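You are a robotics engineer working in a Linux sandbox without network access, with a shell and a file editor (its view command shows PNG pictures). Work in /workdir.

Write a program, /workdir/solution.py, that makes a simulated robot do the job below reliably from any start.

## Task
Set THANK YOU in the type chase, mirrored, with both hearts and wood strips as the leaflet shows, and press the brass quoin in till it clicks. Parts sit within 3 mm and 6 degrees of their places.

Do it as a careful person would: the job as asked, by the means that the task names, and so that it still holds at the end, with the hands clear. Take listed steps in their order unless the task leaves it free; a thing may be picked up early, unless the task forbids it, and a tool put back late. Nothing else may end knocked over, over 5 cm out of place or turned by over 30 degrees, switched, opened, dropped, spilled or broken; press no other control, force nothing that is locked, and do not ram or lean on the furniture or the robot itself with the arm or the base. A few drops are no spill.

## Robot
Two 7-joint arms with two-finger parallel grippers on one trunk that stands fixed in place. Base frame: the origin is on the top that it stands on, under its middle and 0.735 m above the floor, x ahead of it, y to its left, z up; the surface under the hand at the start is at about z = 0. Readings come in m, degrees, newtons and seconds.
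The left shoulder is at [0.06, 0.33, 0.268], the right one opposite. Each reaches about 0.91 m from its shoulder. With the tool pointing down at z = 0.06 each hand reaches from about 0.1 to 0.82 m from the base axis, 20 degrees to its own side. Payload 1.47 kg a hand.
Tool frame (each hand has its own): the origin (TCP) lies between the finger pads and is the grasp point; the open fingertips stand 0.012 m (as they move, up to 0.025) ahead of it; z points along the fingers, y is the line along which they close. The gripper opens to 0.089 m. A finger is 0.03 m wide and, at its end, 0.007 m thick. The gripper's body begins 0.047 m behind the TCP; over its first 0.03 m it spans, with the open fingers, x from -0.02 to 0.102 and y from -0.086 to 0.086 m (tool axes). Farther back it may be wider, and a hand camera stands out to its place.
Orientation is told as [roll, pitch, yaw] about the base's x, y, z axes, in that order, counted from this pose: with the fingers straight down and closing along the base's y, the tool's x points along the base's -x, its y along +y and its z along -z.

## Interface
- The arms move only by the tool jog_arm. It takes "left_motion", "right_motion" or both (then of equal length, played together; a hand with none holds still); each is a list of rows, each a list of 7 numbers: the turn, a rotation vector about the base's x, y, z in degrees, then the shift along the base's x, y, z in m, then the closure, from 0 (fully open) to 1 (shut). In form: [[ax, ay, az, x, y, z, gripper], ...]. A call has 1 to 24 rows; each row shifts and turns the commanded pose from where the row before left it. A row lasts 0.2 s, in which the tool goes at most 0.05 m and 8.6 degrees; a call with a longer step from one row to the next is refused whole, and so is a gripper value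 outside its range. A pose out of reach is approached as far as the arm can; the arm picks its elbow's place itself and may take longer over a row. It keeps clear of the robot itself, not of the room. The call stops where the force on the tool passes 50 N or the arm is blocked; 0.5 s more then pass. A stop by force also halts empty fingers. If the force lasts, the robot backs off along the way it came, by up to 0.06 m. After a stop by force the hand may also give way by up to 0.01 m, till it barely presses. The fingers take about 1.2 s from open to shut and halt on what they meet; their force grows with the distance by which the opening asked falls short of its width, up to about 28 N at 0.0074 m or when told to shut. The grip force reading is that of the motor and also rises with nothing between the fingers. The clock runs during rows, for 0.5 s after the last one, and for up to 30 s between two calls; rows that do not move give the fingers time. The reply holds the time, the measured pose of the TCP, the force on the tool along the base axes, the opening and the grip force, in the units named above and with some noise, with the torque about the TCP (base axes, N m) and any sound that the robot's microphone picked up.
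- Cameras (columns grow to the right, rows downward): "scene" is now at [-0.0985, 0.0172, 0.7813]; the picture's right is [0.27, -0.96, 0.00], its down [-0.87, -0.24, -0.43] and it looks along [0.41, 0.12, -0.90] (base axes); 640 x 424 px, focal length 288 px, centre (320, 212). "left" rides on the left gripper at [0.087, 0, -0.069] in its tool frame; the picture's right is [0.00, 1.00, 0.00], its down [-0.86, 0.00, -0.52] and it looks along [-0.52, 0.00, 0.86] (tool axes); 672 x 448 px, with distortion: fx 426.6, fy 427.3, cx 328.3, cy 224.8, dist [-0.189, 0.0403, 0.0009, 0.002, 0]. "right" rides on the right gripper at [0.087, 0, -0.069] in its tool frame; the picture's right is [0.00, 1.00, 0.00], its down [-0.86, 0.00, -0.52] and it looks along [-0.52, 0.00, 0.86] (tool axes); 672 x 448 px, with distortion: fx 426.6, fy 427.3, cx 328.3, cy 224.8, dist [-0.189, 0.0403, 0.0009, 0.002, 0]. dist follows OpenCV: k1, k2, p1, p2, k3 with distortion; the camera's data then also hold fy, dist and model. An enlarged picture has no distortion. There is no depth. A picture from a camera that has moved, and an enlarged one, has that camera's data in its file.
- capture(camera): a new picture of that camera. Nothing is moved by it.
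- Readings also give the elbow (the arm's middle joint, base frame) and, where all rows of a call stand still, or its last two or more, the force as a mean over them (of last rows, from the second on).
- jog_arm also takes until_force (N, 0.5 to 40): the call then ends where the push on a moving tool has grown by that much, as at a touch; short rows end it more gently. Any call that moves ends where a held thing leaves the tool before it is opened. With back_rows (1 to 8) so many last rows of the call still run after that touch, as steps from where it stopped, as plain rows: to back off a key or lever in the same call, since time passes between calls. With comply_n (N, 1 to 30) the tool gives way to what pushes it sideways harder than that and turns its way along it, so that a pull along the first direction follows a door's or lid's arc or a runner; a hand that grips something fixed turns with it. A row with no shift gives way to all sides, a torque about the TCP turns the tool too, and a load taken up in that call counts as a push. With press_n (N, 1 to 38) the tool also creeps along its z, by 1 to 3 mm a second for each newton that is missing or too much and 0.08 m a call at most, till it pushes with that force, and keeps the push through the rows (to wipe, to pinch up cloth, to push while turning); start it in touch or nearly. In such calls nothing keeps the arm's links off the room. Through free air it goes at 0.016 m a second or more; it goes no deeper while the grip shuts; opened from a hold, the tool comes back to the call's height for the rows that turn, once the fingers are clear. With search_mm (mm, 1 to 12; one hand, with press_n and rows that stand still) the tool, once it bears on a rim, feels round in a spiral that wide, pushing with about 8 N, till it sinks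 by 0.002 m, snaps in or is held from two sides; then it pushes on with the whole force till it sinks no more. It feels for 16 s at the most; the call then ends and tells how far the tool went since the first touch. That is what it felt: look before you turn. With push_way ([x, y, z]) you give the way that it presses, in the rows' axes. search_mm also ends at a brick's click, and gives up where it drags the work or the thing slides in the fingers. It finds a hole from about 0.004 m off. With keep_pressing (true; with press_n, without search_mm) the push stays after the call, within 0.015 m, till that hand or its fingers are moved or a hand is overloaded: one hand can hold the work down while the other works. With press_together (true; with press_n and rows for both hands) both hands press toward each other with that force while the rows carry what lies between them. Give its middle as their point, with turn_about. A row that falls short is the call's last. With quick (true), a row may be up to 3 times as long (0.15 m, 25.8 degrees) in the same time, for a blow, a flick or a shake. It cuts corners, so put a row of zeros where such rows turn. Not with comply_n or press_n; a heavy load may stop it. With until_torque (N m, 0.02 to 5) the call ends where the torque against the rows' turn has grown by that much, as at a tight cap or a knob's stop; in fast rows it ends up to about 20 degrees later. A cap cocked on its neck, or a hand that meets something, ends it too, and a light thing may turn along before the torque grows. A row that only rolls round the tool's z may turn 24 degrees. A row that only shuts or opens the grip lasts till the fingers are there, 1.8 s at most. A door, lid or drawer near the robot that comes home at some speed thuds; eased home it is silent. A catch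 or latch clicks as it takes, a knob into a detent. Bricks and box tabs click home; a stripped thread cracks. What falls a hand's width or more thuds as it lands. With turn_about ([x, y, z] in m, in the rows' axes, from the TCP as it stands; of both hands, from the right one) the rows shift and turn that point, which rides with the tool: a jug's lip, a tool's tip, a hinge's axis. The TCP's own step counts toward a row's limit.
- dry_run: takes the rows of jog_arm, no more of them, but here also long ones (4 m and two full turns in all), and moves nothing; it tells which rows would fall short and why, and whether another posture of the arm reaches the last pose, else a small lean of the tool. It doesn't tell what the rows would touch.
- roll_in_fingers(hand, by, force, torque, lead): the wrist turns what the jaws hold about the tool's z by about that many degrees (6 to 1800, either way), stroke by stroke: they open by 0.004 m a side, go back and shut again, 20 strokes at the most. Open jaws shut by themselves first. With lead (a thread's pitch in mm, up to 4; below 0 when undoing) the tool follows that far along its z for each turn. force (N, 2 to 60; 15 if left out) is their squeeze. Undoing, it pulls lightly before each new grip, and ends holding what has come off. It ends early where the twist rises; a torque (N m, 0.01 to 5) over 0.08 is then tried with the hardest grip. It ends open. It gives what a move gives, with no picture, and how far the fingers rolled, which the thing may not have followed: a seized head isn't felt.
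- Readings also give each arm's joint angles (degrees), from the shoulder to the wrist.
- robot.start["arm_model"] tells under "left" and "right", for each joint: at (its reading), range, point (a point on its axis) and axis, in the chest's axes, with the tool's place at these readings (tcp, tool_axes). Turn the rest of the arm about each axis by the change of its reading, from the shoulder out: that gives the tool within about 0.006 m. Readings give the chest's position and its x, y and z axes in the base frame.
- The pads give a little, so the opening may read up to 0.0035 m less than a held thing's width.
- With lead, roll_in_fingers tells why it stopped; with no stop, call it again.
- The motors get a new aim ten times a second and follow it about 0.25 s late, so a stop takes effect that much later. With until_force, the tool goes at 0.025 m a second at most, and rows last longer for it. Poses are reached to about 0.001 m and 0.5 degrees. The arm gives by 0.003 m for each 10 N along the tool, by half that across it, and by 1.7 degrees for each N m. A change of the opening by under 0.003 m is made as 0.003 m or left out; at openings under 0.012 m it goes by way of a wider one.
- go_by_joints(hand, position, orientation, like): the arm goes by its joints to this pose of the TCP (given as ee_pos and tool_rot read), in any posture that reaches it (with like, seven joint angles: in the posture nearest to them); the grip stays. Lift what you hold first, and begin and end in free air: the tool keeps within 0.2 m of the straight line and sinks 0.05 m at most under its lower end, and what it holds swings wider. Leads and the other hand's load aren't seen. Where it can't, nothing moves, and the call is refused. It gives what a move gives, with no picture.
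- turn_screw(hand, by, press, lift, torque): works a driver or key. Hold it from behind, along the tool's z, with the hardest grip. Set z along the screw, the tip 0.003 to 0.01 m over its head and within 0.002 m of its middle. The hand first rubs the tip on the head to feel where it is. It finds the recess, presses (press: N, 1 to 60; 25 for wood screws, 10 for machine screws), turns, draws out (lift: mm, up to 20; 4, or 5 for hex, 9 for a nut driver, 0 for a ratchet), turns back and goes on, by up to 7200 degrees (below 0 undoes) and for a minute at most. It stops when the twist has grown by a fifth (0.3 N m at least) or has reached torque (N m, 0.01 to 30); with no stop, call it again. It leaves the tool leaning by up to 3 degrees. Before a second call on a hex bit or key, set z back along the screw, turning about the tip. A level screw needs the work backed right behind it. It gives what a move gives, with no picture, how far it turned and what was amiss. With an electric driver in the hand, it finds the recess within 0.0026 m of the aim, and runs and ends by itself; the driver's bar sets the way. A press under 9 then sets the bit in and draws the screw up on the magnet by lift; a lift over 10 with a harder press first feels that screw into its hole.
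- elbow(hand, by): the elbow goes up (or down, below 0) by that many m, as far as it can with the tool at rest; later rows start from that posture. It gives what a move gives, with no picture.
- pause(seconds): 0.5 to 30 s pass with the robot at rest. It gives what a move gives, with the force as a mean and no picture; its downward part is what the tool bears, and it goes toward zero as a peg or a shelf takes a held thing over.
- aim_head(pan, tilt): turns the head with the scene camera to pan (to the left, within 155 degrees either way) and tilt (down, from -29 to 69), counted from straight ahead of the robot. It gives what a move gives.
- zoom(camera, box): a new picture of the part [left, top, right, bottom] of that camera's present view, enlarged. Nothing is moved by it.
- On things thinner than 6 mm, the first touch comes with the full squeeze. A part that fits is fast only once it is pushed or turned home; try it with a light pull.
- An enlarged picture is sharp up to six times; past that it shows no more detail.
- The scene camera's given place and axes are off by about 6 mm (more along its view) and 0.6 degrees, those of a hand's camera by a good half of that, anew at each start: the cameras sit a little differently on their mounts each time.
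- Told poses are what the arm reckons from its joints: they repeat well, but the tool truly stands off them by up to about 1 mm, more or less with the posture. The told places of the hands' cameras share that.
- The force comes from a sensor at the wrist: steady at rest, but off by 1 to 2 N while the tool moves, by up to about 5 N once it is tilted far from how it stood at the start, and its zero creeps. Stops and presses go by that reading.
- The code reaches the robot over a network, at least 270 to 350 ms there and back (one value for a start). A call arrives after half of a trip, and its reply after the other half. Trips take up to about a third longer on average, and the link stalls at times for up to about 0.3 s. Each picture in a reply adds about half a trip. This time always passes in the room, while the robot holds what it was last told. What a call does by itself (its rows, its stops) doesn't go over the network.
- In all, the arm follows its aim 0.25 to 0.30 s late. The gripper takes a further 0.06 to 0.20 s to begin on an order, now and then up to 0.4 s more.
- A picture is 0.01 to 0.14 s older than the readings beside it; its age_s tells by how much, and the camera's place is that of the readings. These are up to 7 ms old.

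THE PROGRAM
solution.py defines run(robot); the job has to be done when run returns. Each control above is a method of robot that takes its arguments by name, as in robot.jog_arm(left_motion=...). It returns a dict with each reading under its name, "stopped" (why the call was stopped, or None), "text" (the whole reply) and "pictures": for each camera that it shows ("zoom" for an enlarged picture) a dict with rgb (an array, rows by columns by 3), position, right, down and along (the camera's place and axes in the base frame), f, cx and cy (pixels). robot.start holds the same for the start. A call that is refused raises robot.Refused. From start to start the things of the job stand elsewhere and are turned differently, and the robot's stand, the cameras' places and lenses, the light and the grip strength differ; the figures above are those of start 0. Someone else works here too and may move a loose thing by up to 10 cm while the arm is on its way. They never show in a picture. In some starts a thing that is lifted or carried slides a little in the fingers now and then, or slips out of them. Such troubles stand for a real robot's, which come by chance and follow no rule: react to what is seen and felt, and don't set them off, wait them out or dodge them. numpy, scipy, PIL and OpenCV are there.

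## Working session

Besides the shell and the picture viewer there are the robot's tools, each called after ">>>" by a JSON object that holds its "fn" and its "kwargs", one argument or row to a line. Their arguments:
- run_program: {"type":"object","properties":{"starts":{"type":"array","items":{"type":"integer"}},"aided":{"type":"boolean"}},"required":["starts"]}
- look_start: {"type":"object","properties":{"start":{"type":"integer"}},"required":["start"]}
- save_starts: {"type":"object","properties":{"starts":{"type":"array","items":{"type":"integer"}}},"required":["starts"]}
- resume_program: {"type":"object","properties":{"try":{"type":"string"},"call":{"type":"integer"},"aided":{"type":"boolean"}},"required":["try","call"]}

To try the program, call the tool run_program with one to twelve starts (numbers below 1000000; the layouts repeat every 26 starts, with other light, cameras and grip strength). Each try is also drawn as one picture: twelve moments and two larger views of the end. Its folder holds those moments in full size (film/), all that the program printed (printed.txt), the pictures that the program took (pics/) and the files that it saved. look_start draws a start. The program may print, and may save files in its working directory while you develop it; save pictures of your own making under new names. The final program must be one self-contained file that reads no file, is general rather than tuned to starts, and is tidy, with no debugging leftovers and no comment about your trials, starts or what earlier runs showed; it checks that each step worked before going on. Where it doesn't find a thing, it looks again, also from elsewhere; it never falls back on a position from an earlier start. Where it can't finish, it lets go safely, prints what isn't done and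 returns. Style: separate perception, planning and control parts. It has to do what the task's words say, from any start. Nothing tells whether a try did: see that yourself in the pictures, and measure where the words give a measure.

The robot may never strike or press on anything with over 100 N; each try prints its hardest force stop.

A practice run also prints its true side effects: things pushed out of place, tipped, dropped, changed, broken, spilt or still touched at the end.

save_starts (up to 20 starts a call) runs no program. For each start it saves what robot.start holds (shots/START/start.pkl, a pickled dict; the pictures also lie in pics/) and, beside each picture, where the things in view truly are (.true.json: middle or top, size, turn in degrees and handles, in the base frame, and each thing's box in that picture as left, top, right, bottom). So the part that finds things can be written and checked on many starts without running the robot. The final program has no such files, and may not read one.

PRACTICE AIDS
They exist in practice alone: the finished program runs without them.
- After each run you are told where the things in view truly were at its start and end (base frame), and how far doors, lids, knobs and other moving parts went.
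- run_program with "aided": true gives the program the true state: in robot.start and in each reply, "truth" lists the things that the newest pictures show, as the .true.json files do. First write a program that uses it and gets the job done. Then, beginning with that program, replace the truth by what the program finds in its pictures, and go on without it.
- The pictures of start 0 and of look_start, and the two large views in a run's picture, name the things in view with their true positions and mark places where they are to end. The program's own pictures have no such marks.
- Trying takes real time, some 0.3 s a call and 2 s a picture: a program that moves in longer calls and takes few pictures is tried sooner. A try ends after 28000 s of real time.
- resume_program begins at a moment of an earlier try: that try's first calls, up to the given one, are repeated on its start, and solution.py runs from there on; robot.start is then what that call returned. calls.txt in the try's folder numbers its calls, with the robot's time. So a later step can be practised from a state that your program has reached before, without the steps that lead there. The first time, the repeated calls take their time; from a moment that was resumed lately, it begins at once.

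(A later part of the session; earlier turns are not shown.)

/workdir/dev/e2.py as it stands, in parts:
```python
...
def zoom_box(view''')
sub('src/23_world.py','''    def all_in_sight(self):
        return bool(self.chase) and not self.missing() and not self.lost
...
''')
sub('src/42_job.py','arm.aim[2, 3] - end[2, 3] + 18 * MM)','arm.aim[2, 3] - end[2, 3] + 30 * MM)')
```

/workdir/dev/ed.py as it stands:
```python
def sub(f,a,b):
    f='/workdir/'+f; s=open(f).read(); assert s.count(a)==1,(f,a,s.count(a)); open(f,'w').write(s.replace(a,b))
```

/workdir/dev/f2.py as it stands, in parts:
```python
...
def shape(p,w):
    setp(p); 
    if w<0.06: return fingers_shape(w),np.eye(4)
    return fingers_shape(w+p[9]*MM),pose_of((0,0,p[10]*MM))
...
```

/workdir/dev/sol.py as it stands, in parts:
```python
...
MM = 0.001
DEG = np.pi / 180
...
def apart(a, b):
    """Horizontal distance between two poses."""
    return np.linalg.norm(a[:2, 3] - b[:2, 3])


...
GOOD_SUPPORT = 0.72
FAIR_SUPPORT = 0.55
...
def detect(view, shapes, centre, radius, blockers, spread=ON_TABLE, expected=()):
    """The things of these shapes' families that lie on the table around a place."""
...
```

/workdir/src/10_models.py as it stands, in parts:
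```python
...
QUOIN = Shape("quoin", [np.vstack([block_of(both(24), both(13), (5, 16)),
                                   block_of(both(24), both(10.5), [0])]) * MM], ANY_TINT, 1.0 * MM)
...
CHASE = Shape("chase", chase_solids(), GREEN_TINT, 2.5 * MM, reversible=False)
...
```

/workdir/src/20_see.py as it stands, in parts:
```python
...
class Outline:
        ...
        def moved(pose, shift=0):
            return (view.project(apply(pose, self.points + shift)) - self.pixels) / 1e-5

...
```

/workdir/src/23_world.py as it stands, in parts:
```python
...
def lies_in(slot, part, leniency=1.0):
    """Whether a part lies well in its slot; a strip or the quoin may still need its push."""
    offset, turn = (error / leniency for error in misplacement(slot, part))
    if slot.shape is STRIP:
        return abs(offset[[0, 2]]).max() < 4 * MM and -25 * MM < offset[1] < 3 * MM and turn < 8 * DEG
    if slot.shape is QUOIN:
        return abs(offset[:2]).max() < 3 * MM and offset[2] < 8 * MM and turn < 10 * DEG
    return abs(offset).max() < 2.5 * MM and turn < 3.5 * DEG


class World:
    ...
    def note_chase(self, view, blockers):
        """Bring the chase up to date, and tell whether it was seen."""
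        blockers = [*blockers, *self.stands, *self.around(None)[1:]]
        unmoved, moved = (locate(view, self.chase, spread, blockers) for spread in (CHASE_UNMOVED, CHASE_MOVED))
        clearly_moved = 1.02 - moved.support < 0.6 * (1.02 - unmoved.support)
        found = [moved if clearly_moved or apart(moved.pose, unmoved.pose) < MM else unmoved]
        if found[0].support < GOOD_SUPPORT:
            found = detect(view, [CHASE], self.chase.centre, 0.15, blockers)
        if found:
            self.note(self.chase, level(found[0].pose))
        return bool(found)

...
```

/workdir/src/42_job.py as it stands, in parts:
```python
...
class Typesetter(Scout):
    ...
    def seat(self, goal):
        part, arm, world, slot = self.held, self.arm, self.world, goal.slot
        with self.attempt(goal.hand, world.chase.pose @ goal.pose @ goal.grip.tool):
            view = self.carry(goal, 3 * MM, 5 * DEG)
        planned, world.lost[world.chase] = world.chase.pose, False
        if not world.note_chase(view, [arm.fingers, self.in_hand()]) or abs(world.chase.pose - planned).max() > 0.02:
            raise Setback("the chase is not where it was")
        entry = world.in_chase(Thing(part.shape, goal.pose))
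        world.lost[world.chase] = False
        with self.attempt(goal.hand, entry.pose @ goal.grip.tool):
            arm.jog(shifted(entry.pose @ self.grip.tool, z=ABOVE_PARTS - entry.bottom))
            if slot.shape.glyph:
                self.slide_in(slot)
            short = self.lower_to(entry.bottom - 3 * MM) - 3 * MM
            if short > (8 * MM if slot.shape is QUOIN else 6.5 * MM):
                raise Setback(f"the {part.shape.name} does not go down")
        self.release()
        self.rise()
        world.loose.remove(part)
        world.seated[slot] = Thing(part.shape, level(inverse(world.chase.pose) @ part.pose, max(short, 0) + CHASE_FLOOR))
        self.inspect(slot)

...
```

```bash
cd /workdir && cat src/21_find.py src/40_arm.py
```

```text
# =============================================================================
# Perception: finding things
# =============================================================================

ON_TABLE = np.array([4 * MM, 4 * MM, 2 * MM, 0.5 * DEG, 0.5 * DEG, 5 * DEG])
FROM_AFAR = ON_TABLE * [1, 1, 3, 1.5, 1.5, 1]
SURE_SUPPORT = 0.85
GOOD_SUPPORT = 0.72
FAIR_SUPPORT = 0.55


def ramp(value, low, high):
    return ((value - low) / (high - low)).clip(0, 1)


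def materials(rgb, glare):
    """Maps of how much each pixel looks like each material."""
    logs = np.log(cv2.GaussianBlur(rgb, (0, 0), 0.6) + 0.03)
    red, yellow = logs[..., 0] - logs[..., 1], logs[..., 1] - logs[..., 2]
    lit = ramp(logs[..., 1], -1.9, -1.5)
    return {
        "wood": ramp(yellow, 0.1, 0.2) * ramp(red, 0.05, 0.12) * ramp(logs[..., 1], -1.4, -1.0),
        "ink": (rgb[..., 1] - 0.6 * rgb[..., 2]),
        "strip": ramp(red, 0.17, 0.28) * ramp(red, 0.7, 0.55) * ramp(yellow, 0.08, 0.16) * ramp(yellow, 0.6, 0.5) * lit,
        "quoin": np.maximum(ramp(yellow - red, 0.2, 0.35) * ramp(red, -0.1, 0) * lit, glare),
        "chase": ramp(-red, 0.04, 0.18) * lit,
    }


class Stencil:
    """A family of shapes drawn from above in every direction, to be matched with a map."""

    def __init__(self, shapes, material, cell, turn_step, least_score):
        self.shapes, self.material, self.cell, self.least_score = shapes, material, cell, least_score
        self.height = shapes[0].size[2] + (RELIEF / 2 if shapes[0].glyph else -2 * MM)
        rim = 0 if shapes[0].glyph else max(7 * MM, 3 * cell)
        self.half = int(max(np.linalg.norm(s.size[:2] / 2 + rim) for s in shapes) / cell) + 1
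        self.entries, patterns, windows = [], [], []
        for shape in shapes:
            period = np.pi / 2 if shape is CHASE else np.pi if shape.reversible else 2 * np.pi
            for yaw in np.arange(0, period - 1e-6, turn_step):
                half = shape.size[:2] / 2
                outlines = shape.glyph or ([half, CHASE_INSIDE / 2] if shape is CHASE else [half])
                window = self.drawn([half + rim], yaw)
                pattern = self.drawn(outlines, yaw) * (-1 if shape.glyph else 1)
                pattern = (pattern - np.average(pattern, weights=window)) * window
                self.entries.append((shape, yaw))
                patterns.append(pattern / np.linalg.norm(pattern))
                windows.append(window)
        self.patterns, self.windows = np.array(patterns, np.float32).T, np.array(windows, np.float32).T

    def drawn(self, outlines, yaw):
        """Polygons, or rectangles given by their half sizes, filled in."""
        side = 2 * self.half + 1
        polygons = [o if o.ndim == 2 else o * [(1, 1), (1, -1), (-1, -1), (-1, 1)] for o in outlines]
        polygons = [(p @ pose_of(yaw=yaw)[:2, :2].T / self.cell + side / 2) * 6 - 0.5 for p in polygons]
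        canvas = cv2.fillPoly(np.zeros((6 * side, 6 * side), np.float32), [p.round().astype(np.int32) for p in polygons], 1)
        return cv2.resize(canvas, (side, side), interpolation=cv2.INTER_AREA).ravel()

    def matches(self, view, centre, radius, blockers):
        """Likely things around a place, the best first."""
        count = int(radius / self.cell) + self.half
        ticks = np.arange(-count, count + 1) * self.cell
        points = np.stack([*np.meshgrid(centre[0] + ticks, centre[1] + ticks), np.full((len(ticks),) * 2, self.height)], -1)
        pixels = view.project(points)
        blur = max(0.3, 0.35 * self.cell * view.focal[0] / np.linalg.norm(points[count, count] - view.eye))
        shown = view.shows(pixels, 0)
        maps = materials(sample(cv2.GaussianBlur(view.rgb, (0, 0), blur), pixels), sample(view.glare, pixels))
        mask = maps[self.material] * shown
        wide = np.ones((2 * self.half + 1,) * 2, np.uint8)
        mask -= cv2.morphologyEx(mask, cv2.MORPH_OPEN, wide)
        if self.shapes[0].glyph:
            image, likely = maps["ink"] * shown, cv2.blur(mask, (int(0.03 / self.cell),) * 2) > 0.22
        elif self.shapes[0] is CHASE:
            image, likely = mask, (cv2.blur(mask, wide.shape) > 0.025) & (mask < 0.5)
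        else:
            image, likely = mask, cv2.blur(mask, (int(0.01 / self.cell),) * 2) > 0.5
        rows, columns = np.nonzero(likely[self.half:-self.half, self.half:-self.half])
        places = points[rows + self.half, columns + self.half]
        keep = (np.linalg.norm(places[:, :2] - centre[:2], axis=1) < radius) & ~hidden(places, view.eye, blockers)
        rows, columns, places = rows[keep], columns[keep], places[keep]
        patches = np.lib.stride_tricks.sliding_window_view(image.astype(np.float32), wide.shape)
        found = []
        for first in range(0, len(rows), 1000):
            part = slice(first, first + 1000)
            patch = patches[rows[part], columns[part]].reshape(-1, wide.size)
            variance = patch ** 2 @ self.windows - (patch @ self.windows) ** 2 / self.windows.sum(0)
            scores = patch @ self.patterns / np.sqrt(variance.clip(0) + 0.002 * self.windows.sum(0))
            found += [(scores[i, k], k, places[part][i]) for i, k in enumerate(scores.argmax(1))
                      if scores[i, k] > self.least_score]
        things = []
        for score, entry, place in sorted(found, key=lambda match: -match[0]):
            shape, yaw = self.entries[entry]
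            thing = Thing(shape, pose_of((*place[:2], 0), yaw), score)
            near = [t for t in things if apart(t.pose, thing.pose) < 0.4 * shape.size.max()]
            if len(near) < 2 and all(t.shape is not shape and t.support < score + 0.1 for t in near):
                things.append(thing)
        return things


@functools.cache
def stencils():
    return [Stencil(list(BLOCKS.values()), "wood", 1.5 * MM, 6 * DEG, 0.68),
            Stencil([STRIP], "strip", 3 * MM, 3 * DEG, 0.74),
            Stencil([QUOIN], "quoin", 2 * MM, 8 * DEG, 0.74),
            Stencil([CHASE], "chase", 4 * MM, 3 * DEG, 0.5)]


def turned_to_lugs(view, chase):
    """The chase turned by quarters so that its lugs lie where the picture is green."""
    lugs, beside = (block_of(xs, (-61, -59, -57), [13]) * MM for xs in ((-31, -28, 28, 31), (-45, -12, 12, 45)))

    def greenness(pose, points):
        colours = sample(view.rgb, view.project(apply(pose, points))[None])[0] + 0.03
        return np.log(colours[:, 1] / colours[:, 0]).mean()

    poses = [chase.pose @ pose_of(yaw=quarter * np.pi / 2) for quarter in range(4)]
    return Thing(CHASE, max(poses, key=lambda pose: greenness(pose, lugs) - greenness(pose, beside)))


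def detect(view, shapes, centre, radius, blockers, spread=ON_TABLE, expected=()):
    """The things of these shapes' families that lie on the table around a place."""
    matches = [Thing(thing.shape, thing.pose, 0.7) for thing in expected]
    for stencil in stencils():
        if stencil.shapes[0] in shapes:
            matches += stencil.matches(view, centre, radius, blockers)
    fitted = []
    for match in matches:
        if match.shape is CHASE:
            rough = spread * [1.8, 1.8, 1, 1, 1, 1]
            thing = locate(view, turned_to_lugs(view, locate(view, match, rough, blockers)), rough, blockers)
        else:
            thing = locate(view, match, spread, blockers)
        if thing.support > GOOD_SUPPORT and Outline(view, thing, ()).share > 0.85:
            fitted.append((thing.support + match.support, thing))
    things = []
    for _, thing in sorted(fitted, key=lambda entry: -entry[0]):
        if all(apart(thing.pose, other.pose) > 0.02 for other in things):
            things.append(thing)
    return things


class Lines:
    """The straight lines in a picture without distortion."""

    DIRECTIONS = 18

    def __init__(self, view, blockers):
        self.view = view
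        grey = (view.rgb.mean(-1).clip(0) ** 0.6 * 170).clip(0, 255).astype(np.uint8)
        ends = cv2.createLineSegmentDetector(quant=1.0).detect(grey)[0].reshape(-1, 2, 2)
        ends = ends[np.linalg.norm(ends[:, 1] - ends[:, 0], axis=1) > 14]
        self.ends = ends[~hidden(view.plane_points(ends.mean(1), -0.01), view.eye, blockers)]
        directions = self.direction_of(self.ends[:, 1] - self.ends[:, 0])
        self.distances = []
        for direction in range(self.DIRECTIONS):
            near = abs((directions - direction - 0.5 + self.DIRECTIONS / 2) % self.DIRECTIONS - self.DIRECTIONS / 2) < 1
            canvas = cv2.polylines(np.ones(grey.shape, np.uint8), list(self.ends[near].round().astype(np.int32)), False, 0)
            self.distances.append(cv2.distanceTransform(canvas, cv2.DIST_L2, 3))
        self.distances = np.array(self.distances)

    def direction_of(self, vectors):
        return np.arctan2(vectors[..., 1], vectors[..., 0]) / np.pi % 1 * self.DIRECTIONS

    def covered_length(self, pixels, along, tolerance):
        """How many different cells of the picture have an outline's point on a line."""
        column, row = np.moveaxis(pixels.round().clip(0, self.view.size - 1).astype(int), -1, 0)
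        direction = self.direction_of(along).astype(int) % self.DIRECTIONS
        on_line = self.view.shows(pixels) & (self.distances[direction, row, column] <= tolerance)
        cells = np.sort(on_line * (row // 8 * 1000 + column // 8), axis=-1)
        return (np.diff(cells, axis=-1) > 0).sum(-1)

    def stand_guesses(self):
        """Poses at which the foot or the top edge of a leaflet lies along one of the long lines."""
        poses = []
        for ends, (depth, height) in itertools.product(self.ends, ((-0.0965, 0), (0.055, 0.265))):
            a, b = self.view.plane_points(ends, height)
            spare = STAND.size[0] - np.linalg.norm(b - a)
            if -0.02 < spare < 0.32 and np.linalg.norm(a[:2]) < 1.1:
                for yaw in np.arctan2(b[1] - a[1], b[0] - a[0]) + np.array([0, np.pi]):
                    edge = pose_of((a + b) / 2, yaw)
                    poses += [edge @ pose_of((x, -depth, -height))
                              for x in np.linspace(-spare / 2, spare / 2, int(spare / 0.012) + 3)]
        return np.array(poses).reshape(-1, 4, 4)


def find_stands(view):
    """The leaflets on their stands, the plainest first."""
    stands = []
    point, tangent = STAND.samples[::5, 0], STAND.samples[::5, 1]
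    while True:
        lines = Lines(view, stands)
        poses = lines.stand_guesses()
        pixels, ahead = (view.project(points @ poses[:, :3, :3].swapaxes(1, 2) + poses[:, None, :3, 3])
                         for points in (point, point + MM * tangent))
        tried, best, best_merit = [], None, 0
        for pose in poses[np.argsort(-lines.covered_length(pixels, ahead - pixels, 2.5))]:
            if len(tried) == 12:
                break
            if any(apart(pose, other.pose) < 0.17 for other in stands) or any(
                    abs(pose - other).max() < 0.05 for other in tried):
                continue
            tried.append(pose)
            stand = locate(view, Thing(STAND, pose), [0.012, 0.012, 2 * MM, 0.3 * DEG, 0.3 * DEG, 2 * DEG], stands)
            outline = Outline(view, stand, stands)
            covered, whole = (lines.covered_length(outline.pixels, outline.along, t) for t in (1.5, np.inf))
            stand.support = covered / max(whole, 1)
            if covered - 0.5 * whole > best_merit:
                best, best_merit = stand, covered - 0.5 * whole
        if best_merit < 5:
            return stands
        stands.append(best)


HAND_CAMERA = pose_of((0.087, 0, -0.069), pitch=-31 * DEG) @ pose_of(yaw=90 * DEG)


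def hand_camera_mount(pictures, opening):
    """The true pose of a hand's camera in the tool frame, or None, from where it sees the fingers.

    The pictures are averaged, which evens out what is behind the fingers.
    """
    views = [View(picture, HAND_CAMERA) for picture in pictures]
    views[0].rgb = np.mean([view.rgb.clip(max=1.2) for view in views], axis=0)
    fingers = locate(views[0], Thing(fingers_shape(opening), np.eye(4)), [0.01] * 3 + [0.6 * DEG] * 3)
    return inverse(fingers.pose) @ HAND_CAMERA if fingers.support > GOOD_SUPPORT else None


def locate_held(view, shape, tool, tool_in_part, fingers):
    """A part between the fingers, which may have slid or turned along their pads."""
    expected, axes = Thing(shape, tool @ inverse(tool_in_part)), abs(tool_in_part[:3, :3])
    fits = [locate(view, expected, np.r_[axes @ [slide, 1.5 * MM, slide], axes @ [0.5 * DEG, turn, 0.7 * DEG]], [fingers])
            for slide, turn in ((3 * MM, 4 * DEG), (10 * MM, 15 * DEG), (10 * MM, 35 * DEG))]
    return fits[np.argmax([fit.support - 0.06 * rank for rank, fit in enumerate(fits)])]


def camera_correction(camera_pose, as_seen, as_they_are):
    """The move of a camera that brings the things that it saw onto their better known places."""
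    pairs = [(apply(a.pose, [0, 0, a.shape.size[2]]), apply(b.pose, [0, 0, b.shape.size[2]]))
             for a in as_seen for b in as_they_are if a.shape is b.shape and apart(a.pose, b.pose) < 0.04]
    if len(pairs) < 3:
        return np.eye(4)
    seen, known = np.array(pairs).swapaxes(0, 1)
    rays = unit(apply(inverse(camera_pose), seen))
    spread = np.array([6 * MM, 6 * MM, 15 * MM, 0.6 * DEG, 0.6 * DEG, 0.6 * DEG])

    def misfit(change):
        return np.r_[(unit(apply(inverse(camera_pose @ nudge(change * spread)), known)) - rays).ravel() / 0.002, change]

    change = least_squares(misfit, np.zeros(6), loss="soft_l1").x
    return camera_pose @ nudge(change * spread) @ inverse(camera_pose)


# =============================================================================
# Control: the robot
# =============================================================================

class Rig:
    """The robot's controls and its newest readings."""

    def __init__(self, robot):
        self.robot, self.readings = robot, robot.start
        self.clicks = 0

    def call(self, control, **arguments):
        try:
            reply = getattr(self.robot, control)(**arguments)
        except self.robot.Refused as refusal:
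            raise Refusal(f"{control} was refused: {refusal}") from refusal
        self.clicks += any(sound in reply["text"] for sound in ("click", "snap"))
        if "clock" in reply and "left_ee_pos" in reply:
            self.readings = reply
        return reply

    def picture(self, camera, box=None):
        reply = self.call("zoom", camera=camera, box=box) if box else self.call("capture", camera=camera)
        return reply["pictures"]["zoom" if box else camera]


class Arm:
    """One arm, with the pose and the opening that were last asked of it."""

    def __init__(self, rig, hand):
        self.rig, self.hand = rig, hand
        self.aim, self.aimed_opening = self.pose, FULL_OPENING
        self.mount = None
        self.pictures_of_fingers = [rig.readings["pictures"][hand]]

    def reading(self, name):
        return self.rig.readings[f"{self.hand}_{name}"]

    @property
    def pose(self):
        return pose_of(self.reading("ee_pos"), *np.radians(self.reading("tool_rot"))[::-1]) @ TOOL_DOWN

    @property
    def posture(self):
        return np.radians(self.reading("joint angles")) * MIRROR[self.hand]

    @property
    def opening(self):
        return self.reading("grip_width")

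    @property
    def fingers(self):
        return Thing(fingers_shape(self.opening), self.pose)

    @property
    def holds_something(self):
        return self.aimed_opening == 0 and self.opening > 6 * MM

    def calibrate(self):
        """Work out how the camera sits, with one more picture of the open fingers, and return that view."""
        self.pictures_of_fingers.append(self.rig.picture(self.hand))
        self.mount = hand_camera_mount(self.pictures_of_fingers, FULL_OPENING)
        if self.mount is None:
            raise Setback(f"the {self.hand} camera does not show the fingers clearly")
        return View(self.pictures_of_fingers[-1], self.pose @ self.mount)

    def look(self):
        return View(self.rig.picture(self.hand), self.pose @ self.mount)

    def play(self, step, count, **options):
        row = [*np.degrees(step[3:]), *step[:3], 1 - self.aimed_opening / FULL_OPENING]
        return self.rig.call("jog_arm", **{f"{self.hand}_motion": [list(map(float, row))] * count}, **options)

    def set_opening(self, opening):
        if opening != self.aimed_opening:
            self.aimed_opening = opening
            self.play(np.zeros(6), 1)

    def jog(self, goal, stride=15 * MM, until_force=None):
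        """Move straight to a pose; tell whether a touch ended the move."""
        start, shift = self.aim, goal[:3, 3] - self.aim[:3, 3]
        turn = Rotation.from_matrix(goal[:3, :3] @ start[:3, :3].T).as_rotvec()
        count = int(min(max(np.linalg.norm(shift) / stride, np.linalg.norm(turn) / (6 * DEG)), 23)) + 1
        options = {"until_force": until_force} if until_force else {}
        stopped = self.play(np.r_[shift, turn] / count, count, **options)["stopped"]
        self.aim = goal
        if not stopped and np.linalg.norm(self.pose[:3, 3] - goal[:3, 3]) < 4 * MM:
            return False
        if until_force and "as much as was asked" in (stopped or ""):
            share = (self.pose[:3, 3] - start[:3, 3]) @ shift / (shift @ shift)
            self.aim = pose_of(start[:3, 3] + share * shift) @ nudge(np.r_[0, 0, 0, share * turn]) @ pose_of(-start[:3, 3]) @ start
            return True
        return self.give_up(stopped or "it fell short")

    def give_up(self, reason):
        self.aim = self.pose
        if "left the tool" in reason:
            self.play(np.zeros(6), 6)
            raise Slip(f"a part has left the {self.hand} hand")
        raise Setback(f"the {self.hand} hand did not get there: {reason}")

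    def feel(self, shift, force, stride=2 * MM):
        """Move by a shift or up to a touch."""
        return self.jog(shifted(self.aim, *shift), stride, force)

    def lift(self, height):
        if height > 2 * MM:
            self.jog(shifted(self.aim, z=height))

    def press(self, most_force, most_depth):
        """Press downward bit by bit, giving way to side forces, until something clicks; tell whether it did."""
        start, at_rest, clicks = self.aim, np.array(self.reading("contact_force")), self.rig.clicks
        force, step = np.zeros(3), 1.5 * MM
        for _ in range(int(most_depth / step)):
            if self.rig.clicks > clicks or force[2] > most_force:
                break
            shift = np.r_[(force[:2] * 0.1 * MM).clip(-step, step), -step]
            stopped = self.play(np.r_[shift, 0, 0, 0] / 4, 4)["stopped"]
            self.aim = self.pose if stopped else shifted(self.aim, *shift)
            force = self.reading("contact_force") - at_rest
        self.jog(shifted(start, z=8 * MM), 4 * MM)
        return self.rig.clicks > clicks

    def follow(self, route):
        """Go through postures, in steps short enough to keep to the straight lines between them."""
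        for goal in route:
            start = self.posture
            count = int((abs(goal - start) * LEVERS).max() / 0.35) + 1
            for posture in np.linspace(start, goal, count + 1)[1:]:
                pose = tool_pose(self.hand, posture)
                angles = Rotation.from_matrix((pose @ TOOL_DOWN)[:3, :3]).as_euler("xyz", degrees=True)
                stopped = self.rig.call("go_by_joints", hand=self.hand, position=pose[:3, 3].tolist(), orientation=angles.tolist(),
                                        like=(np.degrees(posture) * MIRROR[self.hand]).tolist())["stopped"]
                self.aim = pose
                if stopped:
                    self.give_up(stopped)
```

```bash
cd /workdir/dev && cat ed.py && python3 - <<'EOF'
from ed import sub
sub('src/23_world.py', '''        found = [moved if clearly_moved or apart(moved.pose, unmoved.pose) < MM else unmoved]
        if found[0].support < GOOD_SUPPORT:
            found = detect(view, [CHASE], self.chase.centre, 0.15, blockers)
        if found:
''', '''        fit = moved if clearly_moved or apart(moved.pose, unmoved.pose) < MM else unmoved
        found = [fit] if fit.support > GOOD_SUPPORT else detect(view, [CHASE], self.chase.centre, 0.15, blockers)
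        if not found and fit.support > FAIR_SUPPORT and apart(fit.pose, self.chase.pose) < 1.5 * MM:
            found = [fit]
        if found:
''')
sub('src/23_world.py', '''        return abs(offset[[0, 2]]).max() < 4 * MM and -25 * MM < offset[1] < 3 * MM and turn < 8 * DEG
''', '''        return (abs(offset[[0, 2]]) < [4 * MM, 2.5 * MM]).all() and -25 * MM < offset[1] < 3 * MM and turn < 8 * DEG
''')
sub('src/42_job.py', '''            if short > (8 * MM if slot.shape is QUOIN else 6.5 * MM):
''', '''            if short > (6.5 if slot.shape.glyph else 8.5) * MM:
''')
EOF
cd /workdir && cat src/10_models.py src/20_see.py
```

```text
def sub(f,a,b):
    f='/workdir/'+f; s=open(f).read(); assert s.count(a)==1,(f,a,s.count(a)); open(f,'w').write(s.replace(a,b))
# =============================================================================
# Models
# =============================================================================

# A tint weighs red, green and blue so that the sum is about 1 higher on a material than beside it.
ANY_TINT = (0, 0, 0)
WOOD_TINT = (3.3, 0, -3.3)
INK_TINT = (0, -3.3, 2)
GREEN_TINT = (-8, 7.6, 0)
BLACK_TINT = (-0.7, -0.7, -0.7)


def block_of(x, y, z):
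    """Corners of a box from its ranges along the three axes."""
    return np.array(list(itertools.product(x, y, z)), float)


def both(half):
    return -half, half


def faces_of(corners):
    """Planes (normal, offset) of the convex solid with these corners."""
    planes = ConvexHull(corners).equations
    return planes[np.unique(planes.round(6), axis=0, return_index=True)[1]]


def solid_edges(corners):
    """Edges of a convex solid as (start, end, one face's normal, the other's)."""
    hull = ConvexHull(corners)
    normals = hull.equations[:, :3]
    return [(*corners[np.delete(hull.simplices[face], k)], normals[face], normals[other])
            for face, others in enumerate(hull.neighbors) for k, other in enumerate(others)
            if face < other and normals[face] @ normals[other] < 0.9999]


def relief_edges(outline, bottom, top):
    """Edges of a raised letter whose outline runs clockwise."""
    edges = []
    for a, b in zip(outline, np.roll(outline, -1, axis=0)):
        side = unit(np.array([a[1] - b[1], b[0] - a[0], 0]))
        edges += [(np.r_[a, z], np.r_[b, z], side, np.array([0, 0, up])) for z, up in ((bottom, -1), (top, 1))]
    return edges


class Shape:
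    """A rigid thing, made of convex solids, with its origin in the middle of its foot.

    Its edges are kept as rows of sample points. One shows as an outline where
    one of its two faces is turned to the camera and the other away from it.
    """

    def __init__(self, name, solids, tint, spacing, glyph=(), reversible=True):
        self.name, self.glyph, self.reversible = name, glyph, reversible
        self.solids = [faces_of(corners) for corners in solids]
        self.corners = np.vstack(solids)
        self.size = np.ptp(self.corners, axis=0)
        edges = [(*edge, tint) for corners in solids for edge in solid_edges(corners)]
        for outline in glyph:
            edges += [(*edge, INK_TINT) for edge in relief_edges(outline, self.size[2], self.size[2] + RELIEF)]
        samples = []
        for start, end, *rest in edges:
            count = max(1, int(np.linalg.norm(end - start) / spacing))
            samples += [(point, unit(end - start), *rest) for point in np.linspace(start, end, count + 2)[1:-1]]
        self.samples = np.array(samples, float)

    def inked(self, points):
        """Which points on the shape belong to its letter."""
        cell, half = 0.5 * MM, 50
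        outlines = [(outline / cell + half).round().astype(np.int32) for outline in self.glyph]
        canvas = cv2.fillPoly(np.zeros((2 * half, 2 * half), np.uint8), outlines, 1)
        column, row = (points[:, :2] / cell + half).round().clip(0, 2 * half - 1).astype(int).T
        return (canvas[row, column] > 0) & (points[:, 2] > self.size[2] - cell)

    def skin(self, spacing):
        """Patches all over the shape's box: their middles, and their normals scaled to their areas."""
        counts = np.ceil(self.size / spacing)
        cell = self.size / counts
        ticks = [(np.arange(count) + 0.5) * step - size / 2 for count, step, size in zip(counts, cell, self.size)]
        middles, normals = [], []
        for axis, side in itertools.product(range(3), (1, -1)):
            face = block_of(*[[side * self.size[k] / 2] if k == axis else ticks[k] for k in range(3)])
            middles.append(face + [0, 0, self.size[2] / 2])
            normals.append(np.tile(side * np.eye(3)[axis] * cell.prod() / cell[axis], (len(face), 1)))
        return np.vstack(middles), np.vstack(normals)


@dataclass(eq=False)
class Thing:
    shape: Shape
    pose: np.ndarray
    support: float = 1.0    # share of its outline that a picture bore out

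    def distances(self, points):
        """At least how far points are from the thing."""
        local = apply(inverse(self.pose), points)
        return np.min([(local @ faces[:, :3].T + faces[:, 3]).max(-1) for faces in self.shape.solids], axis=0)

    @property
    def corners(self):
        return apply(self.pose, self.shape.corners)

    @property
    def centre(self):
        return apply(self.pose, [0, 0, self.shape.size[2] / 2])

    @property
    def bottom(self):
        return self.corners[:, 2].min()

    @property
    def top(self):
        return self.corners[:, 2].max() + (RELIEF if self.shape.glyph else 0)

    def likenesses(self):
        """The poses in which the thing looks as it does now."""
        return [self.pose, self.pose @ pose_of(yaw=np.pi)] if self.shape.reversible else [self.pose]


def mirrored(right_half):
    return list(right_half) + [(-x, y) for x, y in right_half[::-1] if x > 1e-6]


def fourfold(quarter):
    return mirrored(list(quarter) + [(x, -y) for x, y in quarter[::-1]])


def arc(half_width, rise, base):
    return [(half_width * np.sin(a), base + rise * np.cos(a)) for a in np.linspace(0, np.pi / 2, 7)]


def type_block(name, width, outlines, reversible=False):
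    body = block_of(both(width / 2), both(BLOCK_LENGTH / 2 / MM), (0, 20)) * MM
    return Shape(name, [body], WOOD_TINT, 1.5 * MM, [np.array(o) * MM for o in outlines], reversible)


def chase_solids():
    wall = [(0, 0), (0, 18), (12.5, 18), (14, 15), (14, 8)]
    solids = []
    for side in (1, -1):
        solids.append([(side * (87 - inset), end * (83.5 - inset), z) for inset, z in wall for end in (1, -1)])
        solids.append([(end * (87 - inset), side * (83.5 - inset), z) for inset, z in wall for end in (1, -1)])
        solids.append([(side * x, y, z) for y in (-69.5, -55.5)
                       for x, z in ((24.6, 8), (24.6, 9), (26.6, 13), (32.9, 13), (32.9, 8))])
    return [np.array(solid) * MM for solid in solids]


def stand_solids():
    """A leaflet's leaning board, its foot plate and the two gussets between them."""
    board = [(-96.5, 1), (55, 265), (57, 264), (-94.5, 0)]
    plate = [(-94, 0), (-94, 2), (96.5, 2), (96.5, 0)]
    gusset = [(-93, 2), (26, 210), (84, 2)]
    prisms = [(board, both(210)), (plate, both(210)), (gusset, (-121, -119)), (gusset, (119, 121))]
    return [np.array([(x, y, z) for x in ends for y, z in side]) * MM for side, ends in prisms]


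def fingertip(opening):
    """How far the fingertips stand ahead of the TCP; they move on an arc."""
    return np.sqrt(0.0549 ** 2 - (opening / 2 - 0.009) ** 2) - 0.030


def fingers_shape(opening):
    """Both fingers in the tool frame: each a pad, a plate and a rib behind it."""
    layers = [(14.6, 0, 2, 1, 38, 2.6), (16, 2, 6.9, 0, 40, 3.4), (7.7, 6.9, 14, 10.4, 55, 1)]
    solids = []
    for (half, inner, outer, short, length, radius), side in itertools.product(layers, (1, -1)):
        corner = [(half - radius + x, y - short) for x, y in arc(radius, radius, -radius)[::2]]
        outline = mirrored(corner + [(half, -length)])
        solid = np.array([(x, y, z) for x, z in outline for y in (inner, outer)]) * MM
        solids.append((solid + [0, opening / 2, fingertip(opening)]) * [1, side, 1])
    return Shape("fingers", solids, BLACK_TINT, 1.0 * MM)


RELIEF = 2.5 * MM
BLOCK_LENGTH = 42 * MM
CHASE_FLOOR = 8 * MM
CHASE_RIM = 18 * MM
CHASE_INSIDE = np.array([146, 139]) * MM

BLOCKS = {shape.name: shape for shape in (
    type_block("T", 26, [mirrored([(11.1, 19.1), (11.1, 12.8), (3.15, 12.8), (3.15, -19.1)])]),
    type_block("H", 29, [fourfold([(6.3, 3.1), (6.3, 19.1), (12.5, 19.1)])], reversible=True),
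    type_block("A", 32, [mirrored([(4.3, 19.1), (14.2, -19.1), (7.7, -19.1), (5.8, -11.7)]),
                         [(0, 10.4), (-4.2, -5.3), (4.2, -5.3)]]),
    type_block("N", 30, [[(-13.1, 19.1), (-6.8, 19.1), (-6.8, -6.3), (6.4, 19.1), (13.1, 19.1), (13.1, -19.1),
                          (6.8, -19.1), (6.8, 6.3), (-6.4, -19.1), (-13.1, -19.1)]], reversible=True),
    type_block("K", 28, [[(5.7, 19.1), (12.1, 19.1), (12.1, -19.1), (5.7, -19.1), (5.7, -7.7), (-5.6, -19.1),
                          (-12.6, -19.1), (-1.3, 2.7), (-12.3, 19.1), (-4.6, 19.1), (5.7, 3.6)]]),
    type_block("Y", 31, [mirrored([(0, 5.8), (6.9, 19.1), (14, 19.1), (3.1, -1.8), (3.1, -19.1)])]),
    type_block("O", 33, [fourfold(arc(14.6, 13.8, 5.3)), fourfold(arc(8.2, 7.7, 5.1))[::-1]], reversible=True),
    type_block("U", 29, [mirrored(arc(6.3, -6, -6.9) + [(6.3, 19.1), (12.6, 19.1)] + arc(12.6, -12.1, -7.1)[::-1])]),
    type_block("heart", 26, [mirrored([(0, 7.5), (2, 11), (5.1, 12.3), (8.2, 11.5), (10.4, 8.8), (11.1, 5.2),
                                       (10.1, 1.4), (7.4, -2.4), (2.6, -7.4), (0, -11.4)])]),
)}
STRIP = Shape("strip", [block_of(both(72), both(7), (0, 12)) * MM], WOOD_TINT, 1.5 * MM)
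QUOIN = Shape("quoin", [np.vstack([block_of(both(24), both(13), (5, 16)),
                                   block_of(both(24), both(10.5), [0])]) * MM], ANY_TINT, 1.0 * MM)
PARTS = [*BLOCKS.values(), STRIP, QUOIN]
CHASE = Shape("chase", chase_solids(), GREEN_TINT, 2.5 * MM, reversible=False)
STAND = Shape("leaflet", stand_solids(), ANY_TINT, 8 * MM, reversible=False)


def leaflet_layout():
    """The parts in the order of the leaflet, posed in the chase, whose lugs lie toward -y.

    Type is set mirrored, so each line begins at the right wall.
    """
    slots, back = [], CHASE_INSIDE[1] / 2
    for line in (("T", "H", "A", "N", "K"), ("heart", "Y", "O", "U", "heart")):
        right = CHASE_INSIDE[0] / 2
        for name in line:
            width = BLOCKS[name].size[0]
            slots.append(Thing(BLOCKS[name], pose_of((right - width / 2, back - BLOCK_LENGTH / 2, CHASE_FLOOR))))
            right -= width
        back -= BLOCK_LENGTH + STRIP.size[1]
        slots.append(Thing(STRIP, pose_of((0, back + STRIP.size[1] / 2, CHASE_FLOOR))))
    return slots + [Thing(QUOIN, pose_of((0, (back - CHASE_INSIDE[1] / 2) / 2, CHASE_FLOOR)))]


SLOTS = leaflet_layout()


# =============================================================================
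# Perception: pictures and the fitting of shapes
# =============================================================================

def told_camera(picture):
    pose = pose_of(picture["position"])
    pose[:3, :3] = Rotation.from_matrix(np.c_[picture["right"], picture["down"], picture["along"]]).as_matrix()
    return pose


class View:
    """A picture, scaled so that the grey of the table is 1, with its camera."""

    def __init__(self, picture, camera_pose):
        self.pose = camera_pose
        self.focal = np.array([picture["f"], picture.get("fy", picture["f"])])
        self.centre = np.array([picture["cx"], picture["cy"]]) - 0.5
        self.distortion = np.array(picture.get("dist", np.zeros(5)))
        rgb = picture["rgb"].astype(np.float32)
        self.glare = (rgb.min(-1) > 238).astype(np.float32)
        self.rgb = self.evenly_lit(rgb / self.grey_of(rgb))
        self.size = np.array(rgb.shape[1::-1])

    @staticmethod
    def grey_of(rgb):
        colours = cv2.resize(rgb, None, fx=0.2, fy=0.2, interpolation=cv2.INTER_AREA).reshape(-1, 3) + 1
        colours = colours[(colours[:, 1] > 55) & (colours.max(1) < 248)]
        if len(colours) < 50:
            return np.float32(128)
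        chroma = np.diff(np.log(colours), axis=1)
        typical = np.array([-0.02, -0.04])
        for width in (0.16, 0.08):
            offness = abs(chroma - typical).max(1)
            grey = offness <= max(width, np.percentile(offness, 3))
            typical = np.median(chroma[grey], axis=0)
        ratios = np.exp([-typical[0], 0, typical[1]])
        return (ratios * np.median(colours[grey, 1])).astype(np.float32)

    @staticmethod
    def evenly_lit(rgb):
        """The picture without broad shadows, which show on whatever is grey."""
        small = cv2.resize(rgb, None, fx=0.125, fy=0.125, interpolation=cv2.INTER_AREA)
        grey = ((np.ptp(small, axis=-1) < 0.1 * small[..., 1]) & (small[..., 1] > 0.33)).astype(np.float32)
        total, weight = (cv2.GaussianBlur(image, (0, 0), 3) + 0.01 for image in (grey * small[..., 1], grey))
        return rgb / cv2.resize((total / weight).clip(max=1), rgb.shape[1::-1])[..., None]

    @property
    def eye(self):
        return self.pose[:3, 3]

    def project(self, points):
        local = (points - self.eye) @ self.pose[:3, :3]
        depth = np.maximum(local[..., 2], 1e-4)
        x, y = local[..., 0] / depth, local[..., 1] / depth
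        k1, k2, p1, p2 = self.distortion[:4]
        r2 = np.minimum(x * x + y * y, 2.5)
        gain = 1 + k1 * r2 + k2 * r2 * r2
        skew = 2 * (p1 * y + p2 * x).clip(-0.01, 0.01)
        return np.stack([x * (gain + skew) + p2 * r2, y * (gain + skew) + p1 * r2], -1) * self.focal + self.centre

    def shows(self, pixels, border=4):
        return ((pixels >= border) & (pixels <= self.size - 1 - border)).all(-1)

    def plane_points(self, pixels, height):
        """Where the rays of an undistorted picture meet a level plane."""
        rays = np.c_[(pixels - self.centre) / self.focal, np.ones(len(pixels))] @ self.pose[:3, :3].T
        return self.eye + rays * ((height - self.eye[2]) / np.minimum(rays[:, 2:], -1e-3))

    @property
    def middle(self):
        """The place on the table that the camera looks at."""
        return self.plane_points(self.centre[None], 0)[0]

    def steps(self, blur):
        """The change of colour across an edge of about that blur, along columns and rows."""
        smooth = cv2.GaussianBlur(self.rgb, (0, 0), blur)
        gain = 2.5 * np.hypot(blur, 0.8) / 8
        return np.stack([cv2.Sobel(smooth, -1, *order, scale=gain) for order in ((1, 0), (0, 1))], 2)


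def sample(image, pixels):
    pixels = pixels.astype(np.float32)
    return cv2.remap(image, pixels[..., 0], pixels[..., 1], cv2.INTER_LINEAR, borderMode=cv2.BORDER_REPLICATE)


def ray_lengths(starts, rays, thing):
    """After what share of its length each ray meets the thing; infinite where it misses."""
    into = inverse(thing.pose)
    starts, rays = apply(into, starts), rays @ into[:3, :3].T
    lengths = np.inf
    for faces in thing.shape.solids:
        rate = rays @ faces[:, :3].T
        crossing = -(starts @ faces[:, :3].T + faces[:, 3] + 0.1 * MM) / np.where(rate == 0, 1e-12, rate)
        enter, leave = np.where(rate < 0, crossing, 0).max(-1), np.where(rate < 0, np.inf, crossing).min(-1)
        lengths = np.minimum(lengths, np.where(enter < leave, enter, np.inf))
    return lengths


def hidden(points, eye, things):
    """Which points have one of the things between themselves and the eye."""
    covered = np.zeros(points.shape[:-1], bool)
    for thing in things:
        covered |= ray_lengths(points, eye - points, thing) < 1
    return covered


class Outline:
    """The points of a thing's outline that a view shows, with their outward directions."""

    def __init__(self, view, thing, blockers):
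        point, tangent, face, other_face, tint = thing.shape.samples.swapaxes(0, 1)
        sight = apply(inverse(thing.pose), view.eye) - point
        shown, other_shown = (face * sight).sum(1) > 0, (other_face * sight).sum(1) > 0
        inked = (tint == INK_TINT).all(1)
        on_top = (shown & (face[:, 2] > 0.99)) | (other_shown & (other_face[:, 2] > 0.99))
        crease = on_top & shown & other_shown & ~inked
        keep = np.flatnonzero((shown != other_shown) | crease)
        outward = unit(face + other_face) * np.where(crease[:, None], [1, 1, 0], 1)
        beside = point + 0.3 * MM * unit(face + other_face) - 0.05 * unit(sight) * ~crease[:, None]
        keep = keep[inked[keep] | ~hidden(apply(thing.pose, beside[keep]), view.eye, [thing])]
        whole = max(len(keep), 1)
        placed = apply(thing.pose, point[keep])
        keep = keep[view.shows(view.project(placed)) & ~hidden(placed, view.eye, blockers)]
        self.share = len(keep) / whole
        self.points, self.tints = point[keep], tint[keep]
        self.crease, self.on_side = crease[keep], ~(on_top | inked)[keep]
        self.pixels = view.project(apply(thing.pose, self.points))

        def moved(pose, shift=0):
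            return (view.project(apply(pose, self.points + shift)) - self.pixels) / 1e-5

        self.along = unit(moved(thing.pose, 1e-5 * tangent[keep]))
        across = self.along[:, ::-1] * [-1, 1]
        outward = moved(thing.pose, 1e-5 * outward[keep])
        self.across = across * np.sign((across * outward).sum(1, keepdims=True))
        self.motion = np.stack([moved(thing.pose @ nudge(1e-5 * axis)) for axis in np.eye(6)], -1)

    def contrast(self, steps, rows=slice(None)):
        """How well colour steps (... x points x 3) in the outward direction suit the materials."""
        tints = self.tints[rows]
        return np.where(tints.any(1), -(steps * tints).sum(-1), 3 * np.linalg.norm(steps, axis=-1))

    def support(self, confirmed):
        """The share that is confirmed. A side face shows by its foot or, if it is dark, by its top."""
        sides = min(confirmed[self.crease | self.on_side].sum(), self.on_side.sum())
        return (confirmed[~(self.crease | self.on_side)].sum() + sides) / max((~self.crease).sum(), 1)

    def nearest_edges(self, image, span):
        """For each point, the outward distance in pixels to the likeliest edge, and its contrast."""
        offsets = np.arange(-span - 1.5, span + 1.6, 0.5)
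        line = self.pixels + offsets[:, None, None] * self.across
        colours = sum(sample(image, line + k * self.along) for k in (-1.5, 0, 1.5)) / 3
        contrast = self.contrast(1.5 * (colours[4:] - colours[:-4]))
        before, here, after = contrast[:-2], contrast[1:-1], contrast[2:]
        offsets = offsets[3:-3]
        merit = here.clip(0) * (here >= before) * (here > after) * np.exp(-(offsets[:, None] / span) ** 2)
        best = merit.argmax(0), np.arange(len(self.pixels))
        bend = np.minimum(before[best] - 2 * here[best] + after[best], -1e-9)
        found = merit[best] > 0
        return found * (offsets[best[0]] + 0.25 * (before[best] - after[best]) / bend), found * here[best]


TRIALS = np.random.default_rng(0).uniform(-1, 1, (2000, 6)) * (np.arange(2000) > 0)[:, None]


def align(view, thing, spread, blockers):
    """The pose within the spread that puts the outline best on the picture's edges."""
    pose = thing.pose
    while True:
        outline = Outline(view, Thing(thing.shape, pose), blockers)
        if len(outline.pixels) < 12:
            return pose
        rows = slice(0, None, 1 + len(outline.pixels) // 150)
        reach = np.linalg.norm(outline.motion * spread, axis=1).mean(0).max()
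        if reach < 2.5:
            return pose
        pixels = outline.pixels[rows] + np.einsum("nij,tj->tni", outline.motion[rows], TRIALS * spread)
        pixels = pixels.round().clip(0, view.size - 1).astype(int)
        steps = view.steps(max(0.8, reach / 10))[pixels[..., 1], pixels[..., 0]]
        contrast = outline.contrast(np.einsum("tnic,ni->tnc", steps, outline.across[rows]), rows).clip(0)
        pose = pose @ nudge(TRIALS[(contrast / (contrast + 0.4)).mean(1).argmax()] * spread)
        spread = spread * 0.3


def locate(view, guess, spread, blockers=()):
    """Fit a thing to a picture. The spread bounds the guess's error along and about its own axes."""
    spread = np.asarray(spread, float)
    pose = align(view, guess, spread, blockers)
    image = cv2.GaussianBlur(view.rgb, (0, 0), 0.7)
    support = 0.0
    for span in (4, 3, 2, 2):
        outline = Outline(view, Thing(guess.shape, pose), blockers)
        if len(outline.pixels) < 12 or outline.share < 0.2:
            return Thing(guess.shape, pose, 0.0)
        offsets, contrast = outline.nearest_edges(image, span)
        slopes = np.einsum("ni,nij->nj", outline.across, outline.motion)
        strayed = as_vector(inverse(guess.pose) @ pose)
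        step = np.zeros(6)
        for _ in range(4):
            weights = (contrast / 0.5).clip(0, 1) ** 2 / (1 + ((offsets - slopes @ step) / (0.25 * span)) ** 2) / 4
            normal = (slopes.T * weights) @ slopes + np.diag(4 / spread ** 2)
            step = np.linalg.solve(normal, (slopes.T * weights) @ offsets - 4 * strayed / spread ** 2)
        pose = pose @ nudge(step)
        support = outline.support((contrast > 0.15) & (abs(offsets - slopes @ step) < 1.0))
    return Thing(guess.shape, pose, support)
```

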